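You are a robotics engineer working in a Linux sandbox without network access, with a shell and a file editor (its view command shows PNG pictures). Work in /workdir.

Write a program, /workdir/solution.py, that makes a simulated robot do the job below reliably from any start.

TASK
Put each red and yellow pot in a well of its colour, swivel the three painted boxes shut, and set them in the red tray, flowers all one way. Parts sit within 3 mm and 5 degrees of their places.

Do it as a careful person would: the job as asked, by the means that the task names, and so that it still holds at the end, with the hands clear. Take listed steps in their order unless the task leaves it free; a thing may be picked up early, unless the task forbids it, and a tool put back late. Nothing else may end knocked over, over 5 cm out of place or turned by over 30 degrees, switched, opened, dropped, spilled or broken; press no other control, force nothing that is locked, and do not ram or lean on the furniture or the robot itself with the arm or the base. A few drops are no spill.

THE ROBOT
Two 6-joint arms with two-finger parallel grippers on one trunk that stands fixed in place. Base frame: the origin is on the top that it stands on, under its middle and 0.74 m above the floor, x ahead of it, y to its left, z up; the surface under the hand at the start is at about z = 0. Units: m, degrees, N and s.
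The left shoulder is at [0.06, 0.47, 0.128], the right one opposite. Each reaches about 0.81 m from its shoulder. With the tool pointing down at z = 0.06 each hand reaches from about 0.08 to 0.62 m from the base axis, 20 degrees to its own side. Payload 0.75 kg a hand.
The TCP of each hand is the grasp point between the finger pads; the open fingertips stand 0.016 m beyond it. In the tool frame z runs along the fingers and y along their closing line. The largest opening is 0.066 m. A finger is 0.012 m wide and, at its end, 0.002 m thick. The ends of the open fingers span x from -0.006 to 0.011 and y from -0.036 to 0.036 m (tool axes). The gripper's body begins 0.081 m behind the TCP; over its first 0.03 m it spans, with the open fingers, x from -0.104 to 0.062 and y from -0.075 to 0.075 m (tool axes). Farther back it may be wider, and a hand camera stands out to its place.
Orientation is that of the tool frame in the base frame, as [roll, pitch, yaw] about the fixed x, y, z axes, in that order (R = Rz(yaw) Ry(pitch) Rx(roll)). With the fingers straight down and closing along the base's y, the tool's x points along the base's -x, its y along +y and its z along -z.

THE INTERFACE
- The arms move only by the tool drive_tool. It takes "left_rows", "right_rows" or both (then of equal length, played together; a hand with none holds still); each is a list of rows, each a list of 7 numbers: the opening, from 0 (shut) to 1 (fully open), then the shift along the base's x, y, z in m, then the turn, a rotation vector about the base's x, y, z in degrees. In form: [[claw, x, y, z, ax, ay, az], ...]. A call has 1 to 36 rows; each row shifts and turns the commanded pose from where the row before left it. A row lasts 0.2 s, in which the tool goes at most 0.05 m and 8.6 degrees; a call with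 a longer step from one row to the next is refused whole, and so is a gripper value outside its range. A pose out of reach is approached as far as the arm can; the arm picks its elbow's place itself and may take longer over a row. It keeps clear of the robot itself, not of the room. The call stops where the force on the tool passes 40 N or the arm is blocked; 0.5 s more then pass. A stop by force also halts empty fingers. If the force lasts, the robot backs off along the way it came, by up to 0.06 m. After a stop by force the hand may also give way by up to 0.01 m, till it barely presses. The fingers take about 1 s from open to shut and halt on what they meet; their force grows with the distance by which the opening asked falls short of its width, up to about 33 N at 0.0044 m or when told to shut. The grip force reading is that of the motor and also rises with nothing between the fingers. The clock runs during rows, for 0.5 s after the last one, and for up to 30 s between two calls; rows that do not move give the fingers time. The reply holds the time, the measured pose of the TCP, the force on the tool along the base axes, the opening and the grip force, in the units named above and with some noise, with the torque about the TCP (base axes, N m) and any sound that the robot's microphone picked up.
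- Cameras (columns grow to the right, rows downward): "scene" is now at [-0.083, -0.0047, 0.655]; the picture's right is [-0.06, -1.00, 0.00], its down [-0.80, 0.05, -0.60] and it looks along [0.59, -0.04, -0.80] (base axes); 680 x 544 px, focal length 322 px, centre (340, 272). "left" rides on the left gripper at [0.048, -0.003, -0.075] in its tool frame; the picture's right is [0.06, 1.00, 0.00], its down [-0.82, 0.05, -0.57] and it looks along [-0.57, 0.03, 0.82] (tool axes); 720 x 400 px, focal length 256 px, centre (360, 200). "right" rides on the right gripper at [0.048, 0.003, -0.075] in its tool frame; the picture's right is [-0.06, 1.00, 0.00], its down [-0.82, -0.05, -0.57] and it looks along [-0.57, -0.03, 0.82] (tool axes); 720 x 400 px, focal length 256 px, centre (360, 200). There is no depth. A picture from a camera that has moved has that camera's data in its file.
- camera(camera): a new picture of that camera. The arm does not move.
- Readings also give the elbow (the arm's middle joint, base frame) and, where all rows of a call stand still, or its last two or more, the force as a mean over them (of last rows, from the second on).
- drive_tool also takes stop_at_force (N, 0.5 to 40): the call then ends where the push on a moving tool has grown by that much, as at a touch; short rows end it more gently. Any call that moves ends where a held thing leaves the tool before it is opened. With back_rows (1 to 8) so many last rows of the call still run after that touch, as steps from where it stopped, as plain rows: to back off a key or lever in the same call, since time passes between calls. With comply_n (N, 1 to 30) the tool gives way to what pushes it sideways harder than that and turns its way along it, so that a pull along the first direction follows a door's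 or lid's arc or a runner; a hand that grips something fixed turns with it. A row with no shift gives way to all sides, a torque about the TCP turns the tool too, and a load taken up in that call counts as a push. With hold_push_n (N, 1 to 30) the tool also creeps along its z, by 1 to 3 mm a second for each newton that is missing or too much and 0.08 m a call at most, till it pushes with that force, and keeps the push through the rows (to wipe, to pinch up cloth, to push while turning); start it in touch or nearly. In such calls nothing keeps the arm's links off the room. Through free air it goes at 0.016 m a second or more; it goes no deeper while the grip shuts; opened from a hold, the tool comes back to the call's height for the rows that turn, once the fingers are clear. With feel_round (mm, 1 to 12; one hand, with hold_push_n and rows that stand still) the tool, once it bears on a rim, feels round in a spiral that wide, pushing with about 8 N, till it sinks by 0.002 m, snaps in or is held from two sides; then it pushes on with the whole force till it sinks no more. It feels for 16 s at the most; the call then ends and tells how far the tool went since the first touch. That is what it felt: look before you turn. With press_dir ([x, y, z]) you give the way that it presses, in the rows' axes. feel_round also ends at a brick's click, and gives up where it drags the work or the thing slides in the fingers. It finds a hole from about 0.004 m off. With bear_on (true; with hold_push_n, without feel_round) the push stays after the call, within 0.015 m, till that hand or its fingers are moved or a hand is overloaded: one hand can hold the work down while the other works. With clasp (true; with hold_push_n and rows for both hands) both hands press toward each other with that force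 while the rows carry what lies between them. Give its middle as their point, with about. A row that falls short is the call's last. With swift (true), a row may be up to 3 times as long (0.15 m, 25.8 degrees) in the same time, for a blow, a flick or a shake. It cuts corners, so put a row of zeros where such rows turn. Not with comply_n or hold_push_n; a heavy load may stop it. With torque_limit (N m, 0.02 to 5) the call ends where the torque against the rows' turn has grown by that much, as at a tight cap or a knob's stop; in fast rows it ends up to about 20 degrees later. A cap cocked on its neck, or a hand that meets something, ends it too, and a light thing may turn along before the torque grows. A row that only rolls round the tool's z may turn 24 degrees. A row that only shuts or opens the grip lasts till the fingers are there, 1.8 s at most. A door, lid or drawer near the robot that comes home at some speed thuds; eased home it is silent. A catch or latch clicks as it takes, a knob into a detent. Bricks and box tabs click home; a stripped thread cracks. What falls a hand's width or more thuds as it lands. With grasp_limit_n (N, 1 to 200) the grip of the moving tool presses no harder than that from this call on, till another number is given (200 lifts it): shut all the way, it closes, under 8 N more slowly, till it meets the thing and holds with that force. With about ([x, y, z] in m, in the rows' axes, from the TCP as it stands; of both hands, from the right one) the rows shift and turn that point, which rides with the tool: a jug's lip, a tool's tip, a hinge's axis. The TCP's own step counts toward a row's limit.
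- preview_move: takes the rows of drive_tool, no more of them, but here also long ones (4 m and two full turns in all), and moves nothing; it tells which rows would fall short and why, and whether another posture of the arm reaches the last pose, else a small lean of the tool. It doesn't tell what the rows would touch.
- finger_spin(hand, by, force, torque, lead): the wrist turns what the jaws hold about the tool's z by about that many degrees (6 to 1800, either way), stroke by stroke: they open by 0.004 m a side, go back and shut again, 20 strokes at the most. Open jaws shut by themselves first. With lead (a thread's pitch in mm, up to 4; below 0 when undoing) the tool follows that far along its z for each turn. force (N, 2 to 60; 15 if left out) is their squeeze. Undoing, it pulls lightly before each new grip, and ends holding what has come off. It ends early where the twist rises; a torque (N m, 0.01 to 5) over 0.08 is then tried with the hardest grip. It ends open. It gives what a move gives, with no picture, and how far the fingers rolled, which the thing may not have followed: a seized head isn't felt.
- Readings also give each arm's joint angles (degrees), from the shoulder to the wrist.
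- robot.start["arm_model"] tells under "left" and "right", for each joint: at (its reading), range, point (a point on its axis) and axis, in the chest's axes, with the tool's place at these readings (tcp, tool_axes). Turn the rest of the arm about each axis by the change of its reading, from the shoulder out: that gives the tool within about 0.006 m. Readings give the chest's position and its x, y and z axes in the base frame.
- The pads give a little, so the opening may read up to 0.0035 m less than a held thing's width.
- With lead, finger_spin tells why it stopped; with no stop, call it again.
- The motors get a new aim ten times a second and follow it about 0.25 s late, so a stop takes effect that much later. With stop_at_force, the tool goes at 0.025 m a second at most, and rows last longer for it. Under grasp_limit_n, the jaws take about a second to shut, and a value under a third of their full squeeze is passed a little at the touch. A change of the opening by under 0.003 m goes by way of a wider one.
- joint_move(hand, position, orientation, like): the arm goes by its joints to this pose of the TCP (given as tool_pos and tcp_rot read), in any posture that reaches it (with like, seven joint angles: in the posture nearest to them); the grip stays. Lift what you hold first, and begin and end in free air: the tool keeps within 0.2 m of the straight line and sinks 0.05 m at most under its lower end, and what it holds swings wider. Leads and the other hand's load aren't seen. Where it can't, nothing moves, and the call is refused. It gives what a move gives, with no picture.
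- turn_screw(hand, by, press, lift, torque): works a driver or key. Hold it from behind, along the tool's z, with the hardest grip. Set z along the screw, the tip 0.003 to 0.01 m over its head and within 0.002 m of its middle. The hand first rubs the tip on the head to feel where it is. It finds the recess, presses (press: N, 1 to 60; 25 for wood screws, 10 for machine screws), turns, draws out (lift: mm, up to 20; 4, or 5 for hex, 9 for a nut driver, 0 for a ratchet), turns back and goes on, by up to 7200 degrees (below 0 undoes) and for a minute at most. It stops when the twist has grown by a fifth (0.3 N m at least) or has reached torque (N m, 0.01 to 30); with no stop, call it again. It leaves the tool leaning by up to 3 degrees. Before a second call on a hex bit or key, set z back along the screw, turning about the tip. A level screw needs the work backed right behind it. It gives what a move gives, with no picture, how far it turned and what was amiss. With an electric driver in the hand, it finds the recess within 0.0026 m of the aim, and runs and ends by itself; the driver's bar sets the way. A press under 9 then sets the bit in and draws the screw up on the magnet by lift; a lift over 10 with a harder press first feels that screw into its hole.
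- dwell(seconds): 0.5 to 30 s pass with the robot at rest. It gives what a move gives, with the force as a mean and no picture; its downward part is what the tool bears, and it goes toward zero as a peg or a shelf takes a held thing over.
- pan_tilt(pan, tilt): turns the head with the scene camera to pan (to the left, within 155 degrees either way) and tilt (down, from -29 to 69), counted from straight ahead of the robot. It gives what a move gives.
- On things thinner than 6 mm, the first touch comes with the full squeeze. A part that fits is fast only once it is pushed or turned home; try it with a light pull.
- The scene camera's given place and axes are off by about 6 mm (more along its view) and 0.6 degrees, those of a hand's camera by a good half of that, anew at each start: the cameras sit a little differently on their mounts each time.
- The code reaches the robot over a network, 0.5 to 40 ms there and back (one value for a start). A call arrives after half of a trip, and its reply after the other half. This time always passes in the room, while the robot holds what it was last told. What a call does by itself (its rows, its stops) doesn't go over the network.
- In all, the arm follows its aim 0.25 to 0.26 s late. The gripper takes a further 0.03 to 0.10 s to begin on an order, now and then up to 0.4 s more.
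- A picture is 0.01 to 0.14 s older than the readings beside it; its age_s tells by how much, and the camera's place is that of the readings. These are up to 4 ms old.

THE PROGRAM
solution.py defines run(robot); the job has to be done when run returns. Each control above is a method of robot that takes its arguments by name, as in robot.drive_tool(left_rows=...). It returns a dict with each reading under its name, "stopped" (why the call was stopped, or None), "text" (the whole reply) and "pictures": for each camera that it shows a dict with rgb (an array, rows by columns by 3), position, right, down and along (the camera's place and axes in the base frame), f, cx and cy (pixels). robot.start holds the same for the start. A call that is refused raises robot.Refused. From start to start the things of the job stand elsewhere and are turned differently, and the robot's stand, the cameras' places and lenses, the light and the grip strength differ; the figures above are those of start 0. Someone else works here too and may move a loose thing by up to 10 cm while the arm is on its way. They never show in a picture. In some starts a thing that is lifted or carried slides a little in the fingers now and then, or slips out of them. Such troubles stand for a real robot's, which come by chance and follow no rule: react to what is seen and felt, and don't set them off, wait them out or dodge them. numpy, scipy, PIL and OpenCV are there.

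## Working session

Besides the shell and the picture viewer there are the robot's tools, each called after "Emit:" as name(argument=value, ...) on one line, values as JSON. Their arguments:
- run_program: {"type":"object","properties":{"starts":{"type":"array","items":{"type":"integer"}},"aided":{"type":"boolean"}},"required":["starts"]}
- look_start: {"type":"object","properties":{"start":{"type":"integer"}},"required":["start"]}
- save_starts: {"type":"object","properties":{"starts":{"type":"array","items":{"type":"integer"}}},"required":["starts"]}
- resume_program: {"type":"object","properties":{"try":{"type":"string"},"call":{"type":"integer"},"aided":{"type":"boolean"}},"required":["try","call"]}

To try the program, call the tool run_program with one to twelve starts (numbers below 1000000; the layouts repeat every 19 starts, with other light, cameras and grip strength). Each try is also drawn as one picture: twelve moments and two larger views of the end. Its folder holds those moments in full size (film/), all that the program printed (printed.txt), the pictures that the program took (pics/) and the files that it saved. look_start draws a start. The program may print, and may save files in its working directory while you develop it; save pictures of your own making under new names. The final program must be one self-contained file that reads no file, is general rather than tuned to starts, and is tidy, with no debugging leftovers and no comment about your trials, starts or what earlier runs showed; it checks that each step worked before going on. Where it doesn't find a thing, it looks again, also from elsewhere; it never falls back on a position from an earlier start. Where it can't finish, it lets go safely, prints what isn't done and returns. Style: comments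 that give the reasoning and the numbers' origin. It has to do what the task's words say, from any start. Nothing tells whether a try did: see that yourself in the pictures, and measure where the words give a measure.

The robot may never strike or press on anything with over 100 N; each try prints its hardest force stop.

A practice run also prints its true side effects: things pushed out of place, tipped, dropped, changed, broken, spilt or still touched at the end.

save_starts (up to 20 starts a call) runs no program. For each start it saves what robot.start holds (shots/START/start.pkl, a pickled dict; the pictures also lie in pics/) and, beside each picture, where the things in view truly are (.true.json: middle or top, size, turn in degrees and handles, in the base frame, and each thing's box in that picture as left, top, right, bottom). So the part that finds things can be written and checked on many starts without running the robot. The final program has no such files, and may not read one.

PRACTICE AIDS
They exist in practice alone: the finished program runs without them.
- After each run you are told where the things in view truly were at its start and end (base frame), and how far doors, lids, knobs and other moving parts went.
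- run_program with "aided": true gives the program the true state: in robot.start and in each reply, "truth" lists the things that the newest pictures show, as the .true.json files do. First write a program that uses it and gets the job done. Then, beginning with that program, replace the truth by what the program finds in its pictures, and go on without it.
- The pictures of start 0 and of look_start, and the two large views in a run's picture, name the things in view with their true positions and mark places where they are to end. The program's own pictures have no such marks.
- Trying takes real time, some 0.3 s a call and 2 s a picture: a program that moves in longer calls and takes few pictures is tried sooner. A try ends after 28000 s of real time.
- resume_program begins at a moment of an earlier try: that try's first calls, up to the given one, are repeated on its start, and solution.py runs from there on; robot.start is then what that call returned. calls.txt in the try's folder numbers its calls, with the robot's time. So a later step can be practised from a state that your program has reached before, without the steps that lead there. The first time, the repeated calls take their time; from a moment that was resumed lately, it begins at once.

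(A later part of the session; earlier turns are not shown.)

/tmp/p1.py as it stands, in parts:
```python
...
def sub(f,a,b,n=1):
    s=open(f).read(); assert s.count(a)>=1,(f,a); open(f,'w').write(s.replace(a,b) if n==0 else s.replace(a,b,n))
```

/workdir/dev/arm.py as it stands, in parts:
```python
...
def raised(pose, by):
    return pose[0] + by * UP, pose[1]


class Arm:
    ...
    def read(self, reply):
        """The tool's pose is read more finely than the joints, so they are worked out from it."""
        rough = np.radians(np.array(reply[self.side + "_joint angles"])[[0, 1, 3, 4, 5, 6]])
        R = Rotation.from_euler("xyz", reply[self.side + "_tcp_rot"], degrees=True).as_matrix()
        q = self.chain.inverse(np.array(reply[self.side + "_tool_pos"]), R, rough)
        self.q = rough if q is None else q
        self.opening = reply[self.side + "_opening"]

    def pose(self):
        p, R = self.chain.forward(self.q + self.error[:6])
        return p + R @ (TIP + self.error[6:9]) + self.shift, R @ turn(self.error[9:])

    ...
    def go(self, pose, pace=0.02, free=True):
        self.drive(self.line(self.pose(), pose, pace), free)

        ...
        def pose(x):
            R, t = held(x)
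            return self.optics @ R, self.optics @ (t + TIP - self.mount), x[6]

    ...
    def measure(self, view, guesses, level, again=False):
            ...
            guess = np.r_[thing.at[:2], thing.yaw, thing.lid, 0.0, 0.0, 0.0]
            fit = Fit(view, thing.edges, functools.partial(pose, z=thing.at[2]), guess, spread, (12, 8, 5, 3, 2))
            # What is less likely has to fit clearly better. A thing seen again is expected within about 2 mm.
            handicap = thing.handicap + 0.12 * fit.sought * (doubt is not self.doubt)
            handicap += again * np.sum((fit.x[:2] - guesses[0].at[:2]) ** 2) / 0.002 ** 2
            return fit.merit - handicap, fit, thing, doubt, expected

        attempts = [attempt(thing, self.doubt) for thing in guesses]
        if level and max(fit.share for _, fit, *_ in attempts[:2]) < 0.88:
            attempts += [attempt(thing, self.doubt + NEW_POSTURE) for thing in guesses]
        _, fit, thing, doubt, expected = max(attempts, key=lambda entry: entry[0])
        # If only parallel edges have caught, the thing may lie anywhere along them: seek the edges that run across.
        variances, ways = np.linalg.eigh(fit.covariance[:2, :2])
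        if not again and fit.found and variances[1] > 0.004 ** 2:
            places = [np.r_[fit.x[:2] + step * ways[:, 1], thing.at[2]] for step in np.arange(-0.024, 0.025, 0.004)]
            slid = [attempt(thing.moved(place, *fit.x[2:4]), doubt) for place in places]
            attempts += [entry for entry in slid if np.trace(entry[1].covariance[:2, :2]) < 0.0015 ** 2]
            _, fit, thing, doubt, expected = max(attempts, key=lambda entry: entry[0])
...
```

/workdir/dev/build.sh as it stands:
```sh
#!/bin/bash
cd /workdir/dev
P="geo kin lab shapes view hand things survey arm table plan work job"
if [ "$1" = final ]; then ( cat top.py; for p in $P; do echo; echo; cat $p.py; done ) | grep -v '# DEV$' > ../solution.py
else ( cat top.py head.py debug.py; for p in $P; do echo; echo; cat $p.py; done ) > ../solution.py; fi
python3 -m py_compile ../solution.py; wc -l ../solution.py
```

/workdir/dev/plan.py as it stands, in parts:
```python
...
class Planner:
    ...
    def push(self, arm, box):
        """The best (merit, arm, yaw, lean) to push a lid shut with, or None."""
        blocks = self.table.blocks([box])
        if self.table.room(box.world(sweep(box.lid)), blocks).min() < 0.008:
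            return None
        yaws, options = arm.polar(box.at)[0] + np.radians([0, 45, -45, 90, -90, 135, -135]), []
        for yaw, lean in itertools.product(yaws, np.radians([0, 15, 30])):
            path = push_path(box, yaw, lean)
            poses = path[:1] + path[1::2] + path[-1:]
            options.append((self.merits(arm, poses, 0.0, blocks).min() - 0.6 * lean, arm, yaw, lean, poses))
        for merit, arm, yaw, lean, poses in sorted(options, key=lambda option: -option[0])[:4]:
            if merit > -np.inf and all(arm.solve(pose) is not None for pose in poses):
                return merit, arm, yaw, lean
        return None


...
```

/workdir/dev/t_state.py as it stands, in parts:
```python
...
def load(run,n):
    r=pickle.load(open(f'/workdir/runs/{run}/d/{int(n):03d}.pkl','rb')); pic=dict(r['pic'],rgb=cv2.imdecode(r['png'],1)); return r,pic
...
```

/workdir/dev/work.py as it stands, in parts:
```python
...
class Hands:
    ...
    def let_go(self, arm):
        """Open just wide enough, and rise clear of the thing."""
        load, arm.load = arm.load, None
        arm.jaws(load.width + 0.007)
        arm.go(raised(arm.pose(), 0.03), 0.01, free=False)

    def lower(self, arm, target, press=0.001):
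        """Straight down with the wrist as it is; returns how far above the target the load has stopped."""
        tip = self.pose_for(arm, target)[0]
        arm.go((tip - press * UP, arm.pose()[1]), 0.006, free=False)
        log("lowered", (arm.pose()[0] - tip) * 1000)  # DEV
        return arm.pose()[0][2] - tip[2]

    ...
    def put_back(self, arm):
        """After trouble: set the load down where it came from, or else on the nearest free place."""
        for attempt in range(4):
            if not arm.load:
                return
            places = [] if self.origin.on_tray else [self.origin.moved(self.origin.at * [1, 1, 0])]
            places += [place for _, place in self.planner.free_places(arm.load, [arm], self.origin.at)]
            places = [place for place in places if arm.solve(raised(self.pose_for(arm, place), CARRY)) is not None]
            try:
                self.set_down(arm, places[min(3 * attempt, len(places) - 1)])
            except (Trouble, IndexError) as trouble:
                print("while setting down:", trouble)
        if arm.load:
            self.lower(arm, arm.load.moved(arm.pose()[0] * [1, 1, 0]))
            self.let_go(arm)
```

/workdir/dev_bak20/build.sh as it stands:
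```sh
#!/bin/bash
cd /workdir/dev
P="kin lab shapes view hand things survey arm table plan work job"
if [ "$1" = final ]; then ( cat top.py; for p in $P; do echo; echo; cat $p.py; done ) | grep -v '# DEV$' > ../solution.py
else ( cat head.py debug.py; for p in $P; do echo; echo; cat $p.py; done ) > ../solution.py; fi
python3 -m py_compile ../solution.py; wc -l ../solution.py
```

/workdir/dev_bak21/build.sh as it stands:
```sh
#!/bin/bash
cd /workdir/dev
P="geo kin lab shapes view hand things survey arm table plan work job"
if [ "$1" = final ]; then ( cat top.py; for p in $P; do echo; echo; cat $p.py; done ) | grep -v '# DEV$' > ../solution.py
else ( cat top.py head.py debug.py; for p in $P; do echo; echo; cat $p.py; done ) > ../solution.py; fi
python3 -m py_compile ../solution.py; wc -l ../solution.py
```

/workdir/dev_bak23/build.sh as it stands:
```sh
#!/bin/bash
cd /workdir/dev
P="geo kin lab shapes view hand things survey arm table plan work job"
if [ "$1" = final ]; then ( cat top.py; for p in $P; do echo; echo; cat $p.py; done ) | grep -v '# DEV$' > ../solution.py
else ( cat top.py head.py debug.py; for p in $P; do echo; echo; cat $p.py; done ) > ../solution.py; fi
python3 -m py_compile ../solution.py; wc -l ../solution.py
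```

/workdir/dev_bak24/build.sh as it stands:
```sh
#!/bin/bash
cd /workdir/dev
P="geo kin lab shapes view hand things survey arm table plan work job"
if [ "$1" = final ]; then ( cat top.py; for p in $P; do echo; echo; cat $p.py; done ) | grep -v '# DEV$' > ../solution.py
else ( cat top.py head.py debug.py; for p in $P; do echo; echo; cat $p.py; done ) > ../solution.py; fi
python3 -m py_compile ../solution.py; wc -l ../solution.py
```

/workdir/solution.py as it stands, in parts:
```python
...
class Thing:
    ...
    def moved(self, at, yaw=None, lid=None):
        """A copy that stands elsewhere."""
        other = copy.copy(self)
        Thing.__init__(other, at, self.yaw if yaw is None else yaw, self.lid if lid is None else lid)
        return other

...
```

```bash
cd /workdir/dev; cat table.py; cat t_plan.py; cat t_state.py; cat /tmp/p1.py
```

```text
# ---- What is known of the table ----

SHOULDER = (0.06, 0.47)     # of the left arm, from the task; the right one is opposite


def robot_blocks():
    """The head's pole with its foot, and each arm's turret with its plate, as the cameras show them."""
    def post(x, y, radius, top):
        return np.array([x, y, 0.0]), 0.0, np.zeros(2), radius, top

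    turrets = [post(SHOULDER[0], side * SHOULDER[1], radius, top)
               for side in (-1, 1) for radius, top in ((0.115, 0.016), (0.1, 0.19))]
    return [post(0, 0, 0.052, 0.06), post(0, 0, 0.035, 1.0)] + turrets


class Table:
    """Where the things of the job stand, and how much room the others leave, as the scene camera last saw it."""

    def __init__(self):
        self.boxes, self.pots, self.tray = [], [], None
        self.unseen = []            # boxes that are known but were not found this time
        self.doubtful = []          # blobs that may be partly hidden pots
        self.spotted = []           # pots that a hand's camera found and the scene camera may not see
        self.toppled = []           # pots that a hand's camera found not to stand upright
        self.mishaps = []           # places where a load was lost or put down in an unknown way
        self.strangers = None       # the doubtful blobs of the first survey
        self.searched = np.zeros(CELLS.shape[:2], bool)     # cells that a hand's camera has searched for pots
        self.clear = np.ones((1, len(MAP_X), len(MAP_Y)), np.float32)       # distance from clutter, layer by layer
        self.allowed = None         # cells where a part of the job can stand
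        self.unswept = None         # cells where the scene camera cannot rule a pot out
        self.inland = None          # distance of each cell from the table's edge

    def things(self):
        return self.boxes + self.pots + ([self.tray] if self.tray else [])

    def wanted(self, colour):
        """How many wells of this colour are still empty."""
        return 3 - sum(box.filled[colour] for box in self.boxes + self.unseen)

    def note(self, pot, seen):
        """Keep in mind how a close look showed a pot to lie; None if it has been taken away."""
        self.toppled = [other for other in self.toppled if other.apart(pot) > 0.02]
        if seen and seen.quarters:
            self.toppled.append(seen.moved(pot.at))

    def guises(self, thing):
        """Other ways in which a pot may lie at its place. The lamp's nut and beads could pass for toppled pots,
        so these count only near a mishap, and not where something has stood from the start."""
        if not (thing.round and any(np.linalg.norm(place - thing.at) < 0.25 for place in self.mishaps)
                and thing.clear_of(self.strangers, 0.03)):
            return []
        return [Pot(thing.at, thing.colour, quarters) for quarters in (0, 2)] + [
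            Pot(thing.at, thing.colour, 1, yaw) for yaw in np.radians(np.arange(0, 360, 22.5))]

    def survey(self, view):
        backdrop = find_backdrop(view)
        self.allowed = (distance_to(backdrop) > 0.012) & (gap_to(robot_blocks(), CELLS) > 0.005)
        self.survey_boxes(view, self.survey_tray(view))
        if self.tray:
            self.tray.hide_in(view, 1)
        self.survey_pots(view)
        if self.strangers is None:
            self.strangers = self.doubtful
        self.unswept = ~swept(view)
        for thing in self.things():
            thing.hide_in(view, 3)
        self.map_clutter(view, backdrop)

    def survey_tray(self, view):
        """Finds the tray, and returns the boxes that were left in its pockets and whose lids still show there."""
        before, self.tray = self.tray, find_tray(view, self.allowed)
        if not (before and self.tray):
            return []
        self.tray.yaw = wrap(self.tray.yaw + np.pi * (np.cos(self.tray.yaw - before.yaw) < 0))
        lid = np.vstack([along(rectangle(BOX_HALF - inset, LID_TOP), 0.008)[0] for inset in (0.004, 0.010)])
        stayed = []
        for box in self.boxes:
            there = box.following(before, self.tray)
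            shows = among(view.labels(view.project(there.world(lid))), PALE).mean() > 0.7
            if box.pocket is not None and box.shut and shows:
                stayed.append(box)
                box.at, box.yaw = there.at, there.yaw
        return stayed

    def survey_boxes(self, view, stayed):
        """Finds the other boxes: first with their lids as last seen, and failing that with lids at any angle."""
        for box in stayed:
            box.hide_in(view, 1)
        known, count = [box for box in self.boxes + self.unseen if box not in stayed], 3 - len(stayed)
        lids = {round(max(box.lid, 0.0) * 5) / 5 for box in known} or {LID_OPEN}
        found = find_boxes(view, self.allowed, lids, count) if count else []
        if len(found) < count or any(box.rating < 0.82 for box in found):
            found = find_boxes(view, self.allowed, np.radians([0, 12, 25, 40, 55, 70, 85, 100, 115, 130]), count)
        # What close looks have shown of a box goes over to the one found that has changed least from it.
        slots = known + [None] * (count - len(known))
        order = min(itertools.permutations(slots), key=lambda order: sum(
            0.2 if old is None else box.apart(old) + 0.05 * abs(box.lid - old.lid) for box, old in zip(found, order)))
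        for box, old in zip(found, order):
            if old:
                box.filled, box.checked, box.shut = old.filled, old.checked, old.shut and box.lid < 0.15
                if box.shut:
                    box.lid = 0.0
            box.hide_in(view, 1)
            self.relate(box)
        self.boxes, self.unseen = stayed + found, [old for old in order[len(found):] if old]

    def relate(self, box):
        """Notes whether a box lies on the tray, or in a pocket, which then places it better than the picture does."""
        if self.tray:
            box.on_tray = gap_to(self.tray.blocks(), box.world(prism(BOX_HALF, 0.0, 0.0))).min() < -0.008
            for index in range(3):
                off = np.linalg.norm((self.tray.pocket(index) - box.at)[:2])
                if off < 0.012 and abs(np.sin(box.yaw - self.tray.yaw)) < 0.15:
                    box.pocket, box.at = index, self.tray.pocket(index)
                    box.yaw = wrap(self.tray.yaw + np.pi * (np.cos(box.yaw - self.tray.yaw) < 0))
        if box.on_tray and box.pocket is None:
            box.at[2] = TRAY_TOP - 0.004

    def survey_pots(self, view):
        """Finds the pots. One that only a hand's camera saw is kept until bare cloth shows at its place."""
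        self.pots, self.doubtful = [], []
        self.spotted = [pot for pot in self.spotted
                        if (view.labels(view.project(pot.world(ring(0.008, POT_H / 2, 8)))) == TABLE).mean() < 0.7]
        for colour in WELL_X:
            blobs = find_pots(view, self.allowed, colour)
            # The lamp's brass nut is the nearest look-alike, but it cannot match both a pot's disc and its outline.
            sure = [pot for pot in blobs if pot.rating > (0.75 if pot.rating + pot.share > 1.64 else 0.95)]
            sure += [pot for pot in self.spotted if pot.colour == colour and pot.clear_of(sure, 0.025)]
            for pot in sure:
                self.pots.append(next((other.moved(pot.at) for other in self.toppled if pot.apart(other) < 0.02), pot))
            self.doubtful += [pot for pot in blobs if pot.clear_of(sure, 0.025)]

    def missing(self, colour):
        """How many pots of this colour are still to be found."""
        return self.wanted(colour) - sum(pot.colour == colour for pot in self.pots)

    def hiding_place(self):
        """The likeliest place that is left for a missing pot, or None: a blob of its colour or a patch of table that
        no camera has seen, best by a box or by a mishap."""
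        bodies = [block for thing in self.things() for block in thing.blocks()[:1]] + robot_blocks()
        hidden = self.unswept & self.allowed & (gap_to(bodies, CELLS) > 0.013) & (self.clear[0] > 0.008)
        size = cv2.blur((hidden & ~self.searched).astype(np.float32), (7, 7))
        for blob in self.doubtful:
            if self.missing(blob.colour) > 0:
                hidden[cell_of(blob.at)], size[cell_of(blob.at)] = True, 1.0 + blob.rating
        reach = np.hypot(CELLS[..., 0] - SHOULDER[0], np.abs(CELLS[..., 1]) - SHOULDER[1])
        suspects = self.boxes + [Pot(place, RED) for place in self.mishaps]
        away = gap_to([block for thing in suspects for block in thing.blocks()], CELLS)
        merit = np.where(hidden & ~self.searched & (size > 0.08) & (reach < 0.66) & (CELLS[..., 0] > 0.0),
                         size - 15 * np.maximum(away, 0), -np.inf)
        return CELLS[np.unravel_index(merit.argmax(), merit.shape)] if merit.max() > -np.inf else None

    def map_clutter(self, view, backdrop):
        """For each layer, the distance to whatever else hides the table. Such a thing may stand as tall as the
        picture allows, except that the leaflets lean back. Dark pixels are the robot itself or shadows."""
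        def strange(z):
            return among(view.labels(view.project(CELLS + z * UP)), (OTHER, WOOD, RED, YELLOW, WHITE))

        cloth = np.argwhere(view.labels(view.project(CELLS)) == TABLE)[:, ::-1].astype(np.int32)
        on_table = cv2.fillConvexPoly(np.zeros(backdrop.shape, np.uint8), cv2.convexHull(cloth), 1) > 0
        self.inland = distance_to(~on_table)
        solid = strange(0.0) & on_table & ~backdrop & (CELLS[..., 0] > 0.0) & (gap_to(robot_blocks(), CELLS) > 0.02)
        solid = cv2.morphologyEx(solid.astype(np.uint8), cv2.MORPH_OPEN, np.ones((3, 3), np.uint8)) > 0
        behind_foot = np.cumsum(backdrop, 0) * CELL
        layers = []
        for z in np.arange(0, 0.3, LEVEL):
            solid &= strange(z)
            layers.append(distance_to(solid | (backdrop & (behind_foot > LEAFLET_LEAN * z))))
        self.clear = np.minimum(np.array(layers + [np.ones_like(layers[0])]), 1.0)

    def blocks(self, without=()):
        return robot_blocks() + [block for thing in self.things() if thing not in without for block in thing.blocks()]

    def room(self, points, blocks):
        """Distance of each point from the nearest obstacle."""
        layer = np.clip(points[..., 2] / LEVEL, 0, len(self.clear) - 1).astype(int)
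        return np.minimum(self.clear[(layer,) + cell_of(points)], gap_to(blocks, points))
# plans whole jobs offline on the surveyed start pictures (or the truth), assuming that every step works
import sys,json,os; os.chdir('/tmp'); exec(open(os.environ.get('SOL','/workdir/solution.py')).read())
class Rb: pass
def truth(s):
    T=json.load(open(f'/workdir/shots/{s}/pics/000_scene.true.json')); return T if isinstance(T,list) else T.get('things',T)
def setup(s):
    rb=Rb(); rb.start=pickle.load(open(f'/workdir/shots/{s}/start.pkl','rb')); job=Job(rb); [setattr(a,"calibrated",True) for a in job.arms]; tb=job.table
    v=View(rb.start['pictures']['scene']); v.label[v.label==DARK]=TABLE; tb.survey(v)
    T=truth(s)
    for h in('left','right'):
        X=json.load(open(f'/workdir/shots/{s}/pics/000_{h}.true.json')); X=X if isinstance(X,list) else X.get('things',X)
        T+=[x for x in X if all(x['centre']!=t['centre'] for t in T)]
    tb.boxes=[Box(np.r_[t['centre'][:2],0],np.radians(t['yaw']),LID_OPEN) for t in T if 'pine' in t['name']]
    tb.pots=[Pot(np.r_[t['centre'][:2],0],RED if 'red' in t['name'] else YELLOW) for t in T if t['name'].endswith(' pot')]
    t=[t for t in T if 'tray' in t['name']][0]; tb.tray=Tray(np.r_[t['centre'][:2],0],np.radians(t['yaw']+90))
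    return job
def simulate(job,verbose):
    tb=job.table; out=[]; worst=9
    for n in range(40):
        if not job.undone(): break
        step=job.next_step()
        if step is None: out.append('STUCK'); break
        if verbose: print(describe(step))
        name=step[0].__name__; m=step[1]
        if name=='look_over':
            for b in tb.boxes: b.confirmed=True
            continue
        if name=='shut': m.lid=0.; m.shut=True; m.yaw-=0.15; out.append('s'); continue
        worst=min(worst,m.merit)
        L=tb.pots if m.thing.round else tb.boxes; L.remove(m.thing)
        if name=='fill': m.anchor.filled[m.thing.colour]=True; out.append('f'+'!'*int(m.grip.lean!=0))
        else:
            new=m.thing.moved(m.target.at,0. if m.thing.round else m.target.yaw); L.append(new)
            if name=='seat': tb.relate(new); new.seated=True; out.append('T'+'!'*int(m.grip.lean!=0))
            else: out.append(('p' if new.round else 'B')+'!'*int(m.grip.lean!=0))
    return ''.join(out),worst
if __name__=='__main__':
  for s in map(int,sys.argv[1:]):
    job=setup(s); n=len(job.table.pots); t0=time.time(); print(s,n,*simulate(job,len(sys.argv)<3),'%.0fs'%(time.time()-t0),flush=True)
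# restores the table from a run's survey picture: t_state.py RUN n
import sys,json,os; os.chdir('/tmp'); exec(open('/workdir/solution.py').read())
class Rb: pass
def load(run,n):
    r=pickle.load(open(f'/workdir/runs/{run}/d/{int(n):03d}.pkl','rb')); pic=dict(r['pic'],rgb=cv2.imdecode(r['png'],1)); return r,pic
def restore(run,n):
    s=int(run.split('start')[1])%19
    rb=Rb(); rb.start=pickle.load(open(f'/workdir/shots/{s}/start.pkl','rb')); job=Job(rb); [setattr(a,"calibrated",True) for a in job.arms]; tb=job.table
    r,pic=load(run,n)
    for at,yaw,lid,filled,shut,seated in r['boxes']:
        b=Box(at,yaw,lid); b.filled,b.shut,b.seated=filled,shut,seated; tb.boxes.append(b)
    v=View(pic); tb.allowed=distance_to(find_backdrop(v))>0.012; tb.tray=find_tray(v,tb.allowed)
    for b in tb.boxes: tb.relate(b)
    tb.survey(v); os.makedirs('d',exist_ok=True); DEV['n']=0; dev_survey(v,tb,pic)
    return job
if __name__=='__main__':
    job=restore(*sys.argv[1:3]); t0=time.time(); step=job.next_step(); print(open('log.txt').read(), step and describe(step), time.time()-t0)
import re
def sub(f,a,b,n=1):
    s=open(f).read(); assert s.count(a)>=1,(f,a); open(f,'w').write(s.replace(a,b) if n==0 else s.replace(a,b,n))
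```

```bash
cd /workdir; rm -rf dev_bak27; cp -r dev dev_bak27; cp solution.py /tmp/sol27.py; cd dev; cat > /tmp/e1.py <<'E'
exec(open('/tmp/p1.py').read())
sub('arm.py', '''        if level and max(fit.share for _, fit, *_ in attempts[:2]) < 0.88:
''', '''        # Only a first look may doubt the hand's height; the few edges of a later one would fit a wrong height too.
        if level and not again and max(fit.share for _, fit, *_ in attempts[:2]) < 0.88:
''')
sub('work.py', '''        if arm.load:
            self.lower(arm, arm.load.moved(arm.pose()[0] * [1, 1, 0]))
            self.let_go(arm)''', '''        if arm.load:        # as a last resort, straight down where it is
            tip, R = arm.pose()
            arm.go(raised((tip, R), -(tip + R @ arm.hold[1])[2]), 0.006, free=False)
            self.let_go(arm)''')
sub('plan.py', '''            poses = path[:1] + path[1::2] + path[-1:]
''', '''            # The hand may sink by 5 mm as it pushes, and must not brush the tray then.
            poses = [raised(pose, -0.005) for pose in path[:1] + path[1::2] + path[-1:]]
''')
E
python3 /tmp/e1.py; ./build.sh; (SOL=/tmp/sol27.py python3 t_plan.py $(seq 0 18) > /tmp/plan_old.txt 2>&1 &) ; python3 t_plan.py $(seq 0 18) > /tmp/plan_new.txt 2>&1; sleep 5; paste /tmp/plan_old.txt /tmp/plan_new.txt
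```

```text
2360 ../solution.py
0 6 fff!ff!f!sssTT!BT 0.8741869329889145 8s	0 6 fff!ff!f!sssTT!BT 0.8741869329889145 8s
1 6 fffff!f!ssBsTTBT 1.0375310419189427 9s	1 6 fffff!f!sBsBsTTBT 1.0375310419189427 11s
2 6 fffff!f!sssTTT 1.0172236178176264 4s	2 6 fffff!f!sssTTT 1.0172236178176264 5s
3 6 fff!f!f!STUCK 1.4183848346178558 3s	3 6 fff!f!f!STUCK 1.4183848346178558 3s
4 6 Bffffff!sssTTBT 1.021058146077279 10s	4 6 Bffffff!sssTTBT 1.021058146077279 11s
5 6 ffff!f!pfssBsTTBT 1.0240045295092541 9s	5 6 ffff!f!pfsBsB!sTTBT 1.0240045295092541 11s
6 6 fff!f!f!p!fssBsTTT 0.492845594363885 5s	6 6 fff!f!f!p!fssBsTTT 0.492845594363885 5s
7 6 ffff!f!f!sssTTT 0.9607972066515682 3s	7 6 ffff!f!f!sssTTT 0.9607972066515682 3s
8 6 Bfffff!fsssTTBT 1.023153976243604 10s	8 6 Bfffff!fsssTTBT 1.023153976243604 11s
9 6 B!ffff!f!f!sssTTT! 0.8214526920452141 5s	9 6 B!ffff!f!f!ssBsTTT! 0.7319534941029584 5s
10 6 ffff!f!f!sBssTTT 0.9938765841393202 3s	10 6 ffff!f!f!sBssTTT 0.9938765841393202 5s
11 6 fffff!pfssBsTTT! 0.7739414447426209 5s	11 6 fffff!pfssBsTTT! 0.7739414447426209 5s
12 6 f!f!ff!f!f!ssB!sTTT 0.9043942296906082 3s	12 6 f!f!ff!f!f!ssB!sTTT 0.9043942296906082 3s
13 6 ffff!f!p!fssBsT!TT 0.9968433677983277 4s	13 6 ffff!f!p!fssBsT!TT 0.9968433677983277 5s
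14 6 fffffpfsssTTT! 0.6227719196297081 5s	14 6 fffffpfsssTTT! 0.6227719196297081 3s
15 6 fffff!fssBsTTT! 0.46716813317471956 4s	15 6 fffff!fssBsTTT! 0.46716813317471956 3s
16 6 ffffff!sBsBsTTT 0.9050158182157619 4s	16 6 ffffff!sBsBsTTT 0.9050158182157619 4s
17 6 ffff!f!f!ssB!sTTT 0.7706375521003659 3s	17 6 ffff!f!f!sB!sBsTTT! 0.7706375521003659 4s
18 6 fff!f!f!pfssBsTTT 1.0312075573422095 3s	18 6 fff!f!f!pfssBsTTT 1.0312075573422095 3s
```

```bash
cd /workdir/dev; ./build.sh final; cd ..; grep -nE "DEV|log\(|dev_|pickle|open\(|import |time\.|os\." solution.py; awk 'length>120' solution.py; cat > /tmp/unused.py <<'E'
import ast,sys,collections
src=open('/workdir/solution.py').read(); t=ast.parse(src)
names=collections.Counter(); attrs=collections.Counter(); stores=collections.Counter()
for n in ast.walk(t):
    if isinstance(n,ast.Name) and isinstance(n.ctx,ast.Load): names[n.id]+=1
    if isinstance(n,ast.Attribute):
        (attrs if isinstance(n.ctx,ast.Load) else stores)[n.attr]+=1
for n in t.body:
    if isinstance(n,(ast.FunctionDef,ast.ClassDef)) and not names[n.name]: print('unused top',n.name)
    if isinstance(n,ast.Assign):
        for x in ast.walk(n):
            if isinstance(x,ast.Name) and isinstance(x.ctx,ast.Store) and not names[x.id]: print('unused const',x.id)
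    if isinstance(n,(ast.Import,ast.ImportFrom)):
        for a in n.names:
            if not names[(a.asname or a.name)]: print('unused import',a.name)
    if isinstance(n,ast.ClassDef):
        for f in n.body:
            if isinstance(f,ast.FunctionDef) and not attrs[f.name] and not f.name.startswith('__'): print('unused method',n.name,f.name)
for a in stores:
    if not attrs[a]: print('attr never read',a)
for f in ast.walk(t):
    if isinstance(f,ast.FunctionDef):
        ld={x.id for x in ast.walk(f) if isinstance(x,ast.Name) and isinstance(x.ctx,ast.Load)}
        st={x.id for x in ast.walk(f) if isinstance(x,ast.Name) and isinstance(x.ctx,ast.Store)}
        ar={a.arg for a in f.args.args}
        u=(st|ar)-ld-{'_','self'}
        if u: print('unused in',f.name,f.lineno,u)
import builtins
defined={x.id for x in ast.walk(t) if isinstance(x,ast.Name) and isinstance(x.ctx,ast.Store)}|{x.name for x in ast.walk(t) if isinstance(x,(ast.FunctionDef,ast.ClassDef))}|{a.arg for x in ast.walk(t) if isinstance(x,ast.arguments) for a in x.args+x.kwonlyargs+([x.vararg] if x.vararg else [])}|{(a.asname or a.name) for x in ast.walk(t) if isinstance(x,(ast.Import,ast.ImportFrom)) for a in x.names}|{x.name for x in ast.walk(t) if isinstance(x,ast.ExceptHandler)}
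print('undefined',[n for n in names if n not in defined and not hasattr(builtins,n)])
print('attrs read but never stored:',sorted(a for a in attrs if a not in stores and a not in defined))
E
python3 /tmp/unused.py
```

```text
2276 ../solution.py
11:import copy
12:import functools
13:import itertools
15:import cv2
16:import numpy as np
17:from scipy.linalg import block_diag
18:from scipy.ndimage import map_coordinates
19:from scipy.spatial.transform import Rotation
104:    u, v = np.log(soft[..., 0] / soft[..., 1]), np.log(soft[..., 2] / soft[..., 1])
209:        return np.log(colour[seen, 0] / colour[seen, 1]).mean() if seen.mean() > 0.5 else np.nan
522:        return np.tanh(np.log((outside + 5) / (inside + 5)) / 1.5).mean(1)
unused method View lift
unused top run
unused in facing 591 {'view'}
unused in edges 652 {'lid'}
unused in probes 679 {'gap'}
unused in edges 682 {'lid'}
undefined ['values']
attrs read but never stored: ['DIST_L2', 'GaussianBlur', 'INTER_LINEAR', 'MORPH_OPEN', 'T', 'abs', 'all', 'any', 'append', 'arange', 'arctan2', 'argmax', 'argmin', 'argsort', 'argwhere', 'array', 'as_matrix', 'as_rotvec', 'asarray', 'astype', 'atleast_2d', 'blur', 'broadcast_to', 'c_', 'camera', 'ceil', 'clip', 'convexHull', 'cos', 'cross', 'cumsum', 'degrees', 'diag', 'diff', 'dilate', 'distanceTransform', 'drive_tool', 'dwell', 'eigh', 'exp', 'eye', 'fillConvexPoly', 'fillPoly', 'float32', 'from_euler', 'from_matrix', 'from_rotvec', 'fromkeys', 'full', 'hypot', 'inf', 'int32', 'inv', 'isfinite', 'items', 'ix_', 'join', 'linalg', 'linspace', 'log', 'lru_cache', 'max', 'maximum', 'mean', 'median', 'meshgrid', 'min', 'minimum', 'morphologyEx', 'moveaxis', 'nan', 'norm', 'ones', 'ones_like', 'pan_tilt', 'partial', 'permutations', 'pi', 'polylines', 'product', 'r_', 'radians', 'ravel',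 'remap', 'remove', 'reshape', 'rint', 'roll', 'shape', 'sin', 'sqrt', 'stack', 'sum', 'tanh', 'tile', 'trace', 'transpose', 'uint8', 'unravel_index', 'values', 'vstack', 'where', 'zeros', 'zeros_like']
```

```bash
cd /workdir; sed -n 1,330p solution.py
```

```text
"""Fills three swivel-lid boxes with red and yellow pots, shuts them, and sets them in the tray, flowers one way.

The job runs in rounds. Both arms draw back, the scene camera surveys the table, and the planner picks one step:
a pot into a well, a lid shut, a box into a pocket, or something carried aside to make room or to hand it over.
Since every round starts from a new picture, a thing that was moved or dropped is simply found again.

The scene camera is good to a centimetre or two and the joint readings to a few millimetres, while a pocket leaves
1.3 mm. So each step is guided and checked by the hand's own camera: the parts' edges are fitted to its picture,
and the same fits teach the errors of the arm's readings. Units are metres and radians unless a name says otherwise.
"""
import copy
import functools
import itertools

import cv2
import numpy as np
from scipy.linalg import block_diag
from scipy.ndimage import map_coordinates
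from scipy.spatial.transform import Rotation


# ---- Rotations and kinematics ----

UP = np.array([0.0, 0.0, 1.0])


def unit(v):
    return np.asarray(v, float) / np.linalg.norm(v)


def rotvec(R):
    return Rotation.from_matrix(R).as_rotvec()


def turn(vector):
    return Rotation.from_rotvec(vector).as_matrix()


def rz(angle):
    c, s = np.cos(angle), np.sin(angle)
    return np.array([[c, -s, 0.0], [s, c, 0.0], [0.0, 0.0, 1.0]])


def wrap(angle):
    return (angle + np.pi) % (2 * np.pi) - np.pi


class Chain:
    """Kinematics of one arm, from the joint axes that the robot reports."""

    def __init__(self, model, chest):
        real = [0, 1, 3, 4, 5, 6]                       # the third of the seven joints is a dummy
        self.at = np.radians(np.array(model["at"])[real])
        self.range = np.radians(np.array(model["range"])[real])
        self.points = np.array(model["point"])[real] + chest
        self.axes = np.array([unit(model["axis"][i]) for i in real])
        self.tcp = np.array(model["tcp"]) + chest
        self.tool = Rotation.from_matrix(np.array(model["tool_axes"]).T).as_matrix()
        self.shoulder = self.points[1]

    def links(self, q):
        """Tool position and rotation, and every joint's point and axis, at joint angles q."""
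        turns = Rotation.from_rotvec(self.axes * (q - self.at)[:, None]).as_matrix()
        R, t, points, axes = np.eye(3), np.zeros(3), [], []
        for spin, point, axis in zip(turns, self.points, self.axes):
            points.append(R @ point + t)
            axes.append(R @ axis)
            t = t + R @ (point - spin @ point)
            R = R @ spin
        return R @ self.tcp + t, R @ self.tool, np.array(points), np.array(axes)

    def forward(self, q):
        return self.links(q)[:2]

    def jacobian(self, q):
        p, _, points, axes = self.links(q)
        return np.vstack([np.cross(axes, p - points).T, axes.T])

    def inverse(self, p, R, q):
        """Joint angles nearest to q for this tool pose (damped Newton steps), or None."""
        q = np.array(q, float)
        for _ in range(40):
            at, turned, points, axes = self.links(q)
            miss = np.r_[p - at, rotvec(R @ turned.T)]
            if np.abs(miss).max() < 2e-6:
                return q
            J = np.vstack([np.cross(axes, at - points).T, axes.T])
            step = np.linalg.solve(J.T @ J + 1e-6 * np.eye(6), J.T @ miss)
            q += step * min(1.0, 0.5 / np.abs(step).max())
        return None


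# ---- Colours ----

OTHER, TABLE, WOOD, RED, YELLOW, DARK, WHITE, HIDDEN = range(8)
COLOUR_NAME = {RED: "red", YELLOW: "yellow"}


def classify(rgb):
    """Colour class of every pixel. The green table is the white balance and the exposure meter."""
    # Log ratios of red and of blue to green do not change in a shadow. The offset keeps dark grain out of them.
    # The limits lie midway between the colours of cloth, pine, paint and paper in the cameras' pictures.
    soft = cv2.GaussianBlur(rgb, (0, 0), 0.6) + 6.0
    u, v = np.log(soft[..., 0] / soft[..., 1]), np.log(soft[..., 2] / soft[..., 1])
    green = (u < -0.02) & (u > -0.35) & (v < -0.08) & (v > -0.42) & (soft[..., 1] > 50)
    if green.mean() > 0.02:
        u0, v0, level = np.median(u[green]), np.median(v[green]), np.median(soft[..., 1][green])
    else:
        u0, v0, level = -0.14, -0.22, 110.0     # the cloth in neutral light
    u, v, light = u - u0, v - v0, soft.max(2) / level
    label = np.full(u.shape, OTHER, np.uint8)
    label[(u > 0.11) & (v < 0.06) & (light > 0.45)] = WOOD
    label[(u > 0.05) & (v >= 0.06) & (light > 1.1)] = WHITE
    label[(u > 0.05) & (v >= 0.02) & (light < 0.7)] = DARK
    label[light < 0.22] = DARK
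    label[(np.abs(u + 0.01) <= 0.11) & (np.abs(v) < 0.11) & (light >= 0.22)] = TABLE
    label[(u > 0.06) & (soft[..., 0] > 228) & (label != WHITE)] = WOOD      # glare clips its red and turns it greenish
    label[(u > 0.2) & (v < -0.42)] = YELLOW
    label[(u > 0.72) & (v > -0.55)] = RED
    label[u > 1.0] = RED
    return label


# ---- The parts ----

# Dimensions of the parts in metres, measured in close pictures. A box's x runs from its yellow
# well to its red one; the lid opens counter-clockwise about the pivot, and its flower ends up at +x.
BOX_HALF = np.array([0.0494, 0.0239])
BOX_TOP, LID_TOP = 0.0263, 0.0327
PIVOT = np.array([-0.0451, -0.0194, 0.0])
LID_OPEN = np.radians(130.0)
FLOWER = np.array([0.024, 0.0, LID_TOP])
WELL_X = {RED: 0.0229, YELLOW: -0.0229}
WELL_R, RING_R, WELL_FLOOR = 0.0198, 0.0221, 0.0025
POT_R, POT_H, MOUTH_R, RIM_R = 0.0165, 0.017, 0.0098, 0.013
TRAY_HALF = np.array([0.066, 0.108])               # x along the pockets, y across them
TRAY_TOP, POCKET_FLOOR = 0.016, 0.004
POCKET_HALF = np.array([0.0507, 0.0253])
POCKET_Y = (-0.068, 0.0, 0.068)
STRIPE_X, STRIPE_HALF = 0.0591, np.array([0.0012, 0.100])


def ring(radius, z, count, x=0.0):
    a = np.arange(count) * 2 * np.pi / count
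    return np.c_[x + radius * np.cos(a), radius * np.sin(a), np.full(count, z)]


def rectangle(half, z, centre=(0.0, 0.0), corner=0.0):
    """Counter-clockwise corner points; rounded corners get three points each."""
    points = []
    for k, sign in enumerate([(1, 1), (-1, 1), (-1, -1), (1, -1)]):
        for a in (np.pi / 2 * (k + np.array([0.0, 0.5, 1.0])) if corner else [0.0]):
            points.append(centre + sign * (half - corner) + corner * np.array([np.cos(a), np.sin(a)]))
    return np.c_[points, np.full(len(points), z)]


def prism(half, low, high, corner=0.0):
    return np.vstack([rectangle(half, low, corner=corner), rectangle(half, high, corner=corner)])


def along(polygon, spacing):
    """Points spread along a closed polygon, and the polygon's direction at each."""
    points, directions = [], []
    for a, b in zip(polygon, np.roll(polygon, -1, 0)):
        count = int(round(np.linalg.norm(b - a) / spacing))
        if count:
            points.append(a + (b - a) * ((np.arange(count) + 0.5) / count)[:, None])
            directions.append(np.tile(unit(b - a), (count, 1)))
    if not points:
        return np.zeros((0, 3)), np.zeros((0, 3))
    return np.vstack(points), np.vstack(directions)


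def swivel(points, lid):
    """Points of the shut lid, carried round the pivot to the opening angle."""
    return (points - PIVOT) @ rz(lid).T + PIVOT


BODY = prism(BOX_HALF, 0.0, BOX_TOP)
LID = prism(BOX_HALF + 0.0003, BOX_TOP + 0.0003, LID_TOP, corner=0.004)
TRAY = prism(TRAY_HALF, 0.0, TRAY_TOP)
POT = np.vstack([ring(r, z, 40) for r, z in [(0.012, 0.0), (0.015, 0.003), (0.0163, 0.006), (POT_R, 0.0085),
                                             (0.0163, 0.011), (0.015, 0.0145), (RIM_R, POT_H)]])


# ---- Pictures: fitting edges and rating colours ----

class View:
    """A picture, its colour classes, and the camera's place and axes (rows: right, down, along)."""

    def __init__(self, picture, place=None, axes=None):
        self.rgb = picture["rgb"].astype(np.float32)
        self.label = classify(self.rgb)
        self.f, self.centre = picture["f"], np.array([picture["cx"] - 0.5, picture["cy"] - 0.5])
        self.place = np.array(picture["position"], float) if place is None else place
        if axes is None:
            axes = Rotation.from_matrix([picture["right"], picture["down"], picture["along"]]).as_matrix()
        self.axes = axes

    def fringe(self):
        """How far from a thing's edge the colours are pure again: about two pixels, and the search's own coarseness."""
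        return 0.0035 + 2.4 * self.place[2] / self.f

    def redness(self, points):
        """Mean log ratio of red to green at these points; NaN if most of them are hidden."""
        at = self.project(points).astype(np.float32)[None]
        colour = cv2.remap(self.rgb, at[..., 0], at[..., 1], cv2.INTER_LINEAR)[0] + 6.0
        seen = self.labels(at[0]) != HIDDEN
        return np.log(colour[seen, 0] / colour[seen, 1]).mean() if seen.mean() > 0.5 else np.nan

    def pixel(self, seen):
        """Pixels of points given in the camera's frame."""
        return self.centre + self.f * seen[..., :2] / np.maximum(seen[..., 2:], 0.005)

    def project(self, points):
        return self.pixel((points - self.place) @ self.axes.T)

    def lift(self, pixels, z):
        """Where the rays through these pixels meet the level z."""
        rays = np.c_[(np.atleast_2d(pixels) - self.centre) / self.f, np.ones(len(np.atleast_2d(pixels)))] @ self.axes
        return self.place + rays * ((z - self.place[2]) / np.minimum(rays[:, 2], -1e-3))[:, None]

    def labels(self, pixels):
        rows, cols = self.label.shape
        u, v = np.rint(pixels[..., 0]).astype(int), np.rint(pixels[..., 1]).astype(int)
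        inside = (u >= 0) & (u < cols) & (v >= 0) & (v < rows)
        return np.where(inside, self.label[np.clip(v, 0, rows - 1), np.clip(u, 0, cols - 1)], HIDDEN)

    def hide(self, polygon, margin=0):
        """Leave this part of the picture out of all further fits and ratings."""
        mask = np.zeros(self.label.shape, np.uint8)
        corners = np.rint(np.clip(polygon, -5000, 5000)).astype(np.int32)
        cv2.fillPoly(mask, [corners], 1)
        if margin:
            cv2.polylines(mask, [corners], True, 1, 2 * margin + 1)
        self.label[mask > 0] = HIDDEN


def hull(pixels):
    """Indices of the outline of a convex body, counter-clockwise as the picture shows it."""
    return cv2.convexHull(pixels.astype(np.float32), clockwise=True, returnPoints=False).ravel()


def within(polygon, pixels, margin=0.0):
    """Which pixels lie in a convex outline (as hull orders it), widened by the margin."""
    side = np.roll(polygon, -1, 0) - polygon
    outward = np.c_[-side[:, 1], side[:, 0]] / (np.linalg.norm(side, axis=1)[:, None] + 1e-9)
    return (pixels @ outward.T - (polygon * outward).sum(1) < margin).all(1)


def among(labels, classes):
    table = np.zeros(8, bool)
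    table[list(classes)] = True
    return table[labels]


# Kinds of edges: (classes just inside, classes just outside, colour weights of which the inside has more).
PALE = (WOOD, WHITE)
VISIBLE = (OTHER, TABLE, WOOD, RED, YELLOW, DARK, WHITE)
EDGES = {
    "wood": (PALE, (TABLE, RED, DARK, OTHER), None),
    "lid": (PALE, VISIBLE, (0.0, 1.0, 0.0)),
    "tray": ((RED,), (TABLE, DARK, OTHER), None),
    "pocket": ((RED, DARK), (RED,), (-1.0, 0.0, 0.0)),
    "stripe": (VISIBLE, (RED,), (0.0, 1.0, 0.0)),
    ("ring", RED): (PALE + (RED,), PALE + (YELLOW,), (1.0, -1.0, 0.0)),
    ("ring", YELLOW): (PALE + (YELLOW,), PALE + (RED,), (0.0, 1.0, -1.0)),
    ("well", RED): (VISIBLE, PALE + (RED,), (-1.0, 1.0, 0.0)),
    ("well", YELLOW): (VISIBLE, PALE + (YELLOW,), (0.0, -1.0, 1.0)),
    ("pot", RED): ((RED,), (TABLE, DARK, OTHER) + PALE, None),
    ("pot", YELLOW): ((YELLOW,), (TABLE, DARK, OTHER, RED) + PALE, None),
    ("lip", RED): ((RED,) + PALE, VISIBLE, (1.0, 0.0, 0.0)),
    ("lip", YELLOW): ((YELLOW,) + PALE, VISIBLE, (1.0, 1.0, 0.0)),
    ("mouth", RED): ((RED, DARK, OTHER), (RED,) + PALE, (-1.0, 0.0, 0.0)),
    ("mouth", YELLOW): ((YELLOW, DARK, OTHER, RED), (YELLOW,) + PALE, (-1.0, -1.0, 0.0)),
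}


def find_edges(view, pixels, normals, kind, reach):
    """Offsets (px, along the normals) of the nearest fitting edges; NaN where there is none."""
    inner, outer, weights = EDGES[kind]
    s = np.arange(-reach - 2.5, reach + 2.51, 0.5)
    at = pixels[:, None] + normals[:, None] * s[:, None]
    colour = cv2.remap(view.rgb, at[..., 0].astype(np.float32), at[..., 1].astype(np.float32), cv2.INTER_LINEAR)
    label = view.labels(at)
    step = colour[:, 3:-7] - colour[:, 7:-3]            # across two pixels
    strength = np.linalg.norm(step, axis=2) if weights is None else step @ np.array(weights)
    gap = 5 if weights is None else 2                   # mixed colours reach 2.5 px, but painted lines are thinner
    count = len(s) - 10
    valid = among(label[:, 5 - gap:5 - gap + count], inner) & among(label[:, 5 + gap:5 + gap + count], outer)
    peak = np.zeros_like(valid)
    peak[:, 1:-1] = (strength[:, 1:-1] >= strength[:, :-2]) & (strength[:, 1:-1] > strength[:, 2:])
    merit = np.where(valid & peak & (strength > 10), np.sqrt(np.abs(strength)) * np.exp(-(s[5:-5] / reach) ** 2), 0.0)
    # A parabola through the best step and its neighbours places the edge between the samples.
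    k = np.clip(merit.argmax(1), 1, count - 2)
    i = np.arange(len(k))
    a, b, c = strength[i, k - 1], strength[i, k], strength[i, k + 1]
    offset = s[5:-5][k] + 0.25 * (a - c) / np.minimum(a - 2 * b + c, -1e-6)
    return np.where(merit[i, k] > 0, offset, np.nan)


def outline(view, solid, seen, spacing):
    """Points and directions along a solid's silhouette, and the silhouette's corners in the picture."""
    order = hull(view.pixel(seen))
    return along(solid[order], spacing), view.pixel(seen[order])


def box_edges(view, R, t, lid, in_pocket):
    """Groups of (kind, points, directions, on the lid) that the camera can see of a box. In a pocket its
    sides are shaded and take on the tray's red, so only the top faces' edges can be relied on."""
    def pixels(points, on_lid=False):
        return view.pixel((swivel(points, lid) if on_lid else points) @ R.T + t)

    (points, ways), body = outline(view, BODY, BODY @ R.T + t, 0.003)
    (lid_points, lid_ways), cover = outline(view, LID, swivel(LID, lid) @ R.T + t, 0.003)
    if in_pocket:
        points, ways = along(BODY[BODY[:, 2] == BOX_TOP], 0.003)
        keep = ~within(cover, pixels(points), 2.0)
        groups = [("lid", points[keep], ways[keep], False), ("lid", *along(LID[LID[:, 2] == LID_TOP], 0.003), True)]
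    else:
        margin = 0.0 if lid < 0.1 else 2.0
        keep, keep_lid = ~within(cover, pixels(points), margin), ~within(body, pixels(lid_points, True), margin)
        groups = [("wood", points[keep], ways[keep], False), ("wood", lid_points[keep_lid], lid_ways[keep_lid], True)]
    for colour, x in WELL_X.items():
        for name, radius in (("ring", RING_R), ("well", WELL_R)):
            points, ways = along(ring(radius, BOX_TOP, 36, x), 0.0035)
            keep = ~within(cover, pixels(points), 3.0)
            groups.append(((name, colour), points[keep], ways[keep], False))
    return groups
```

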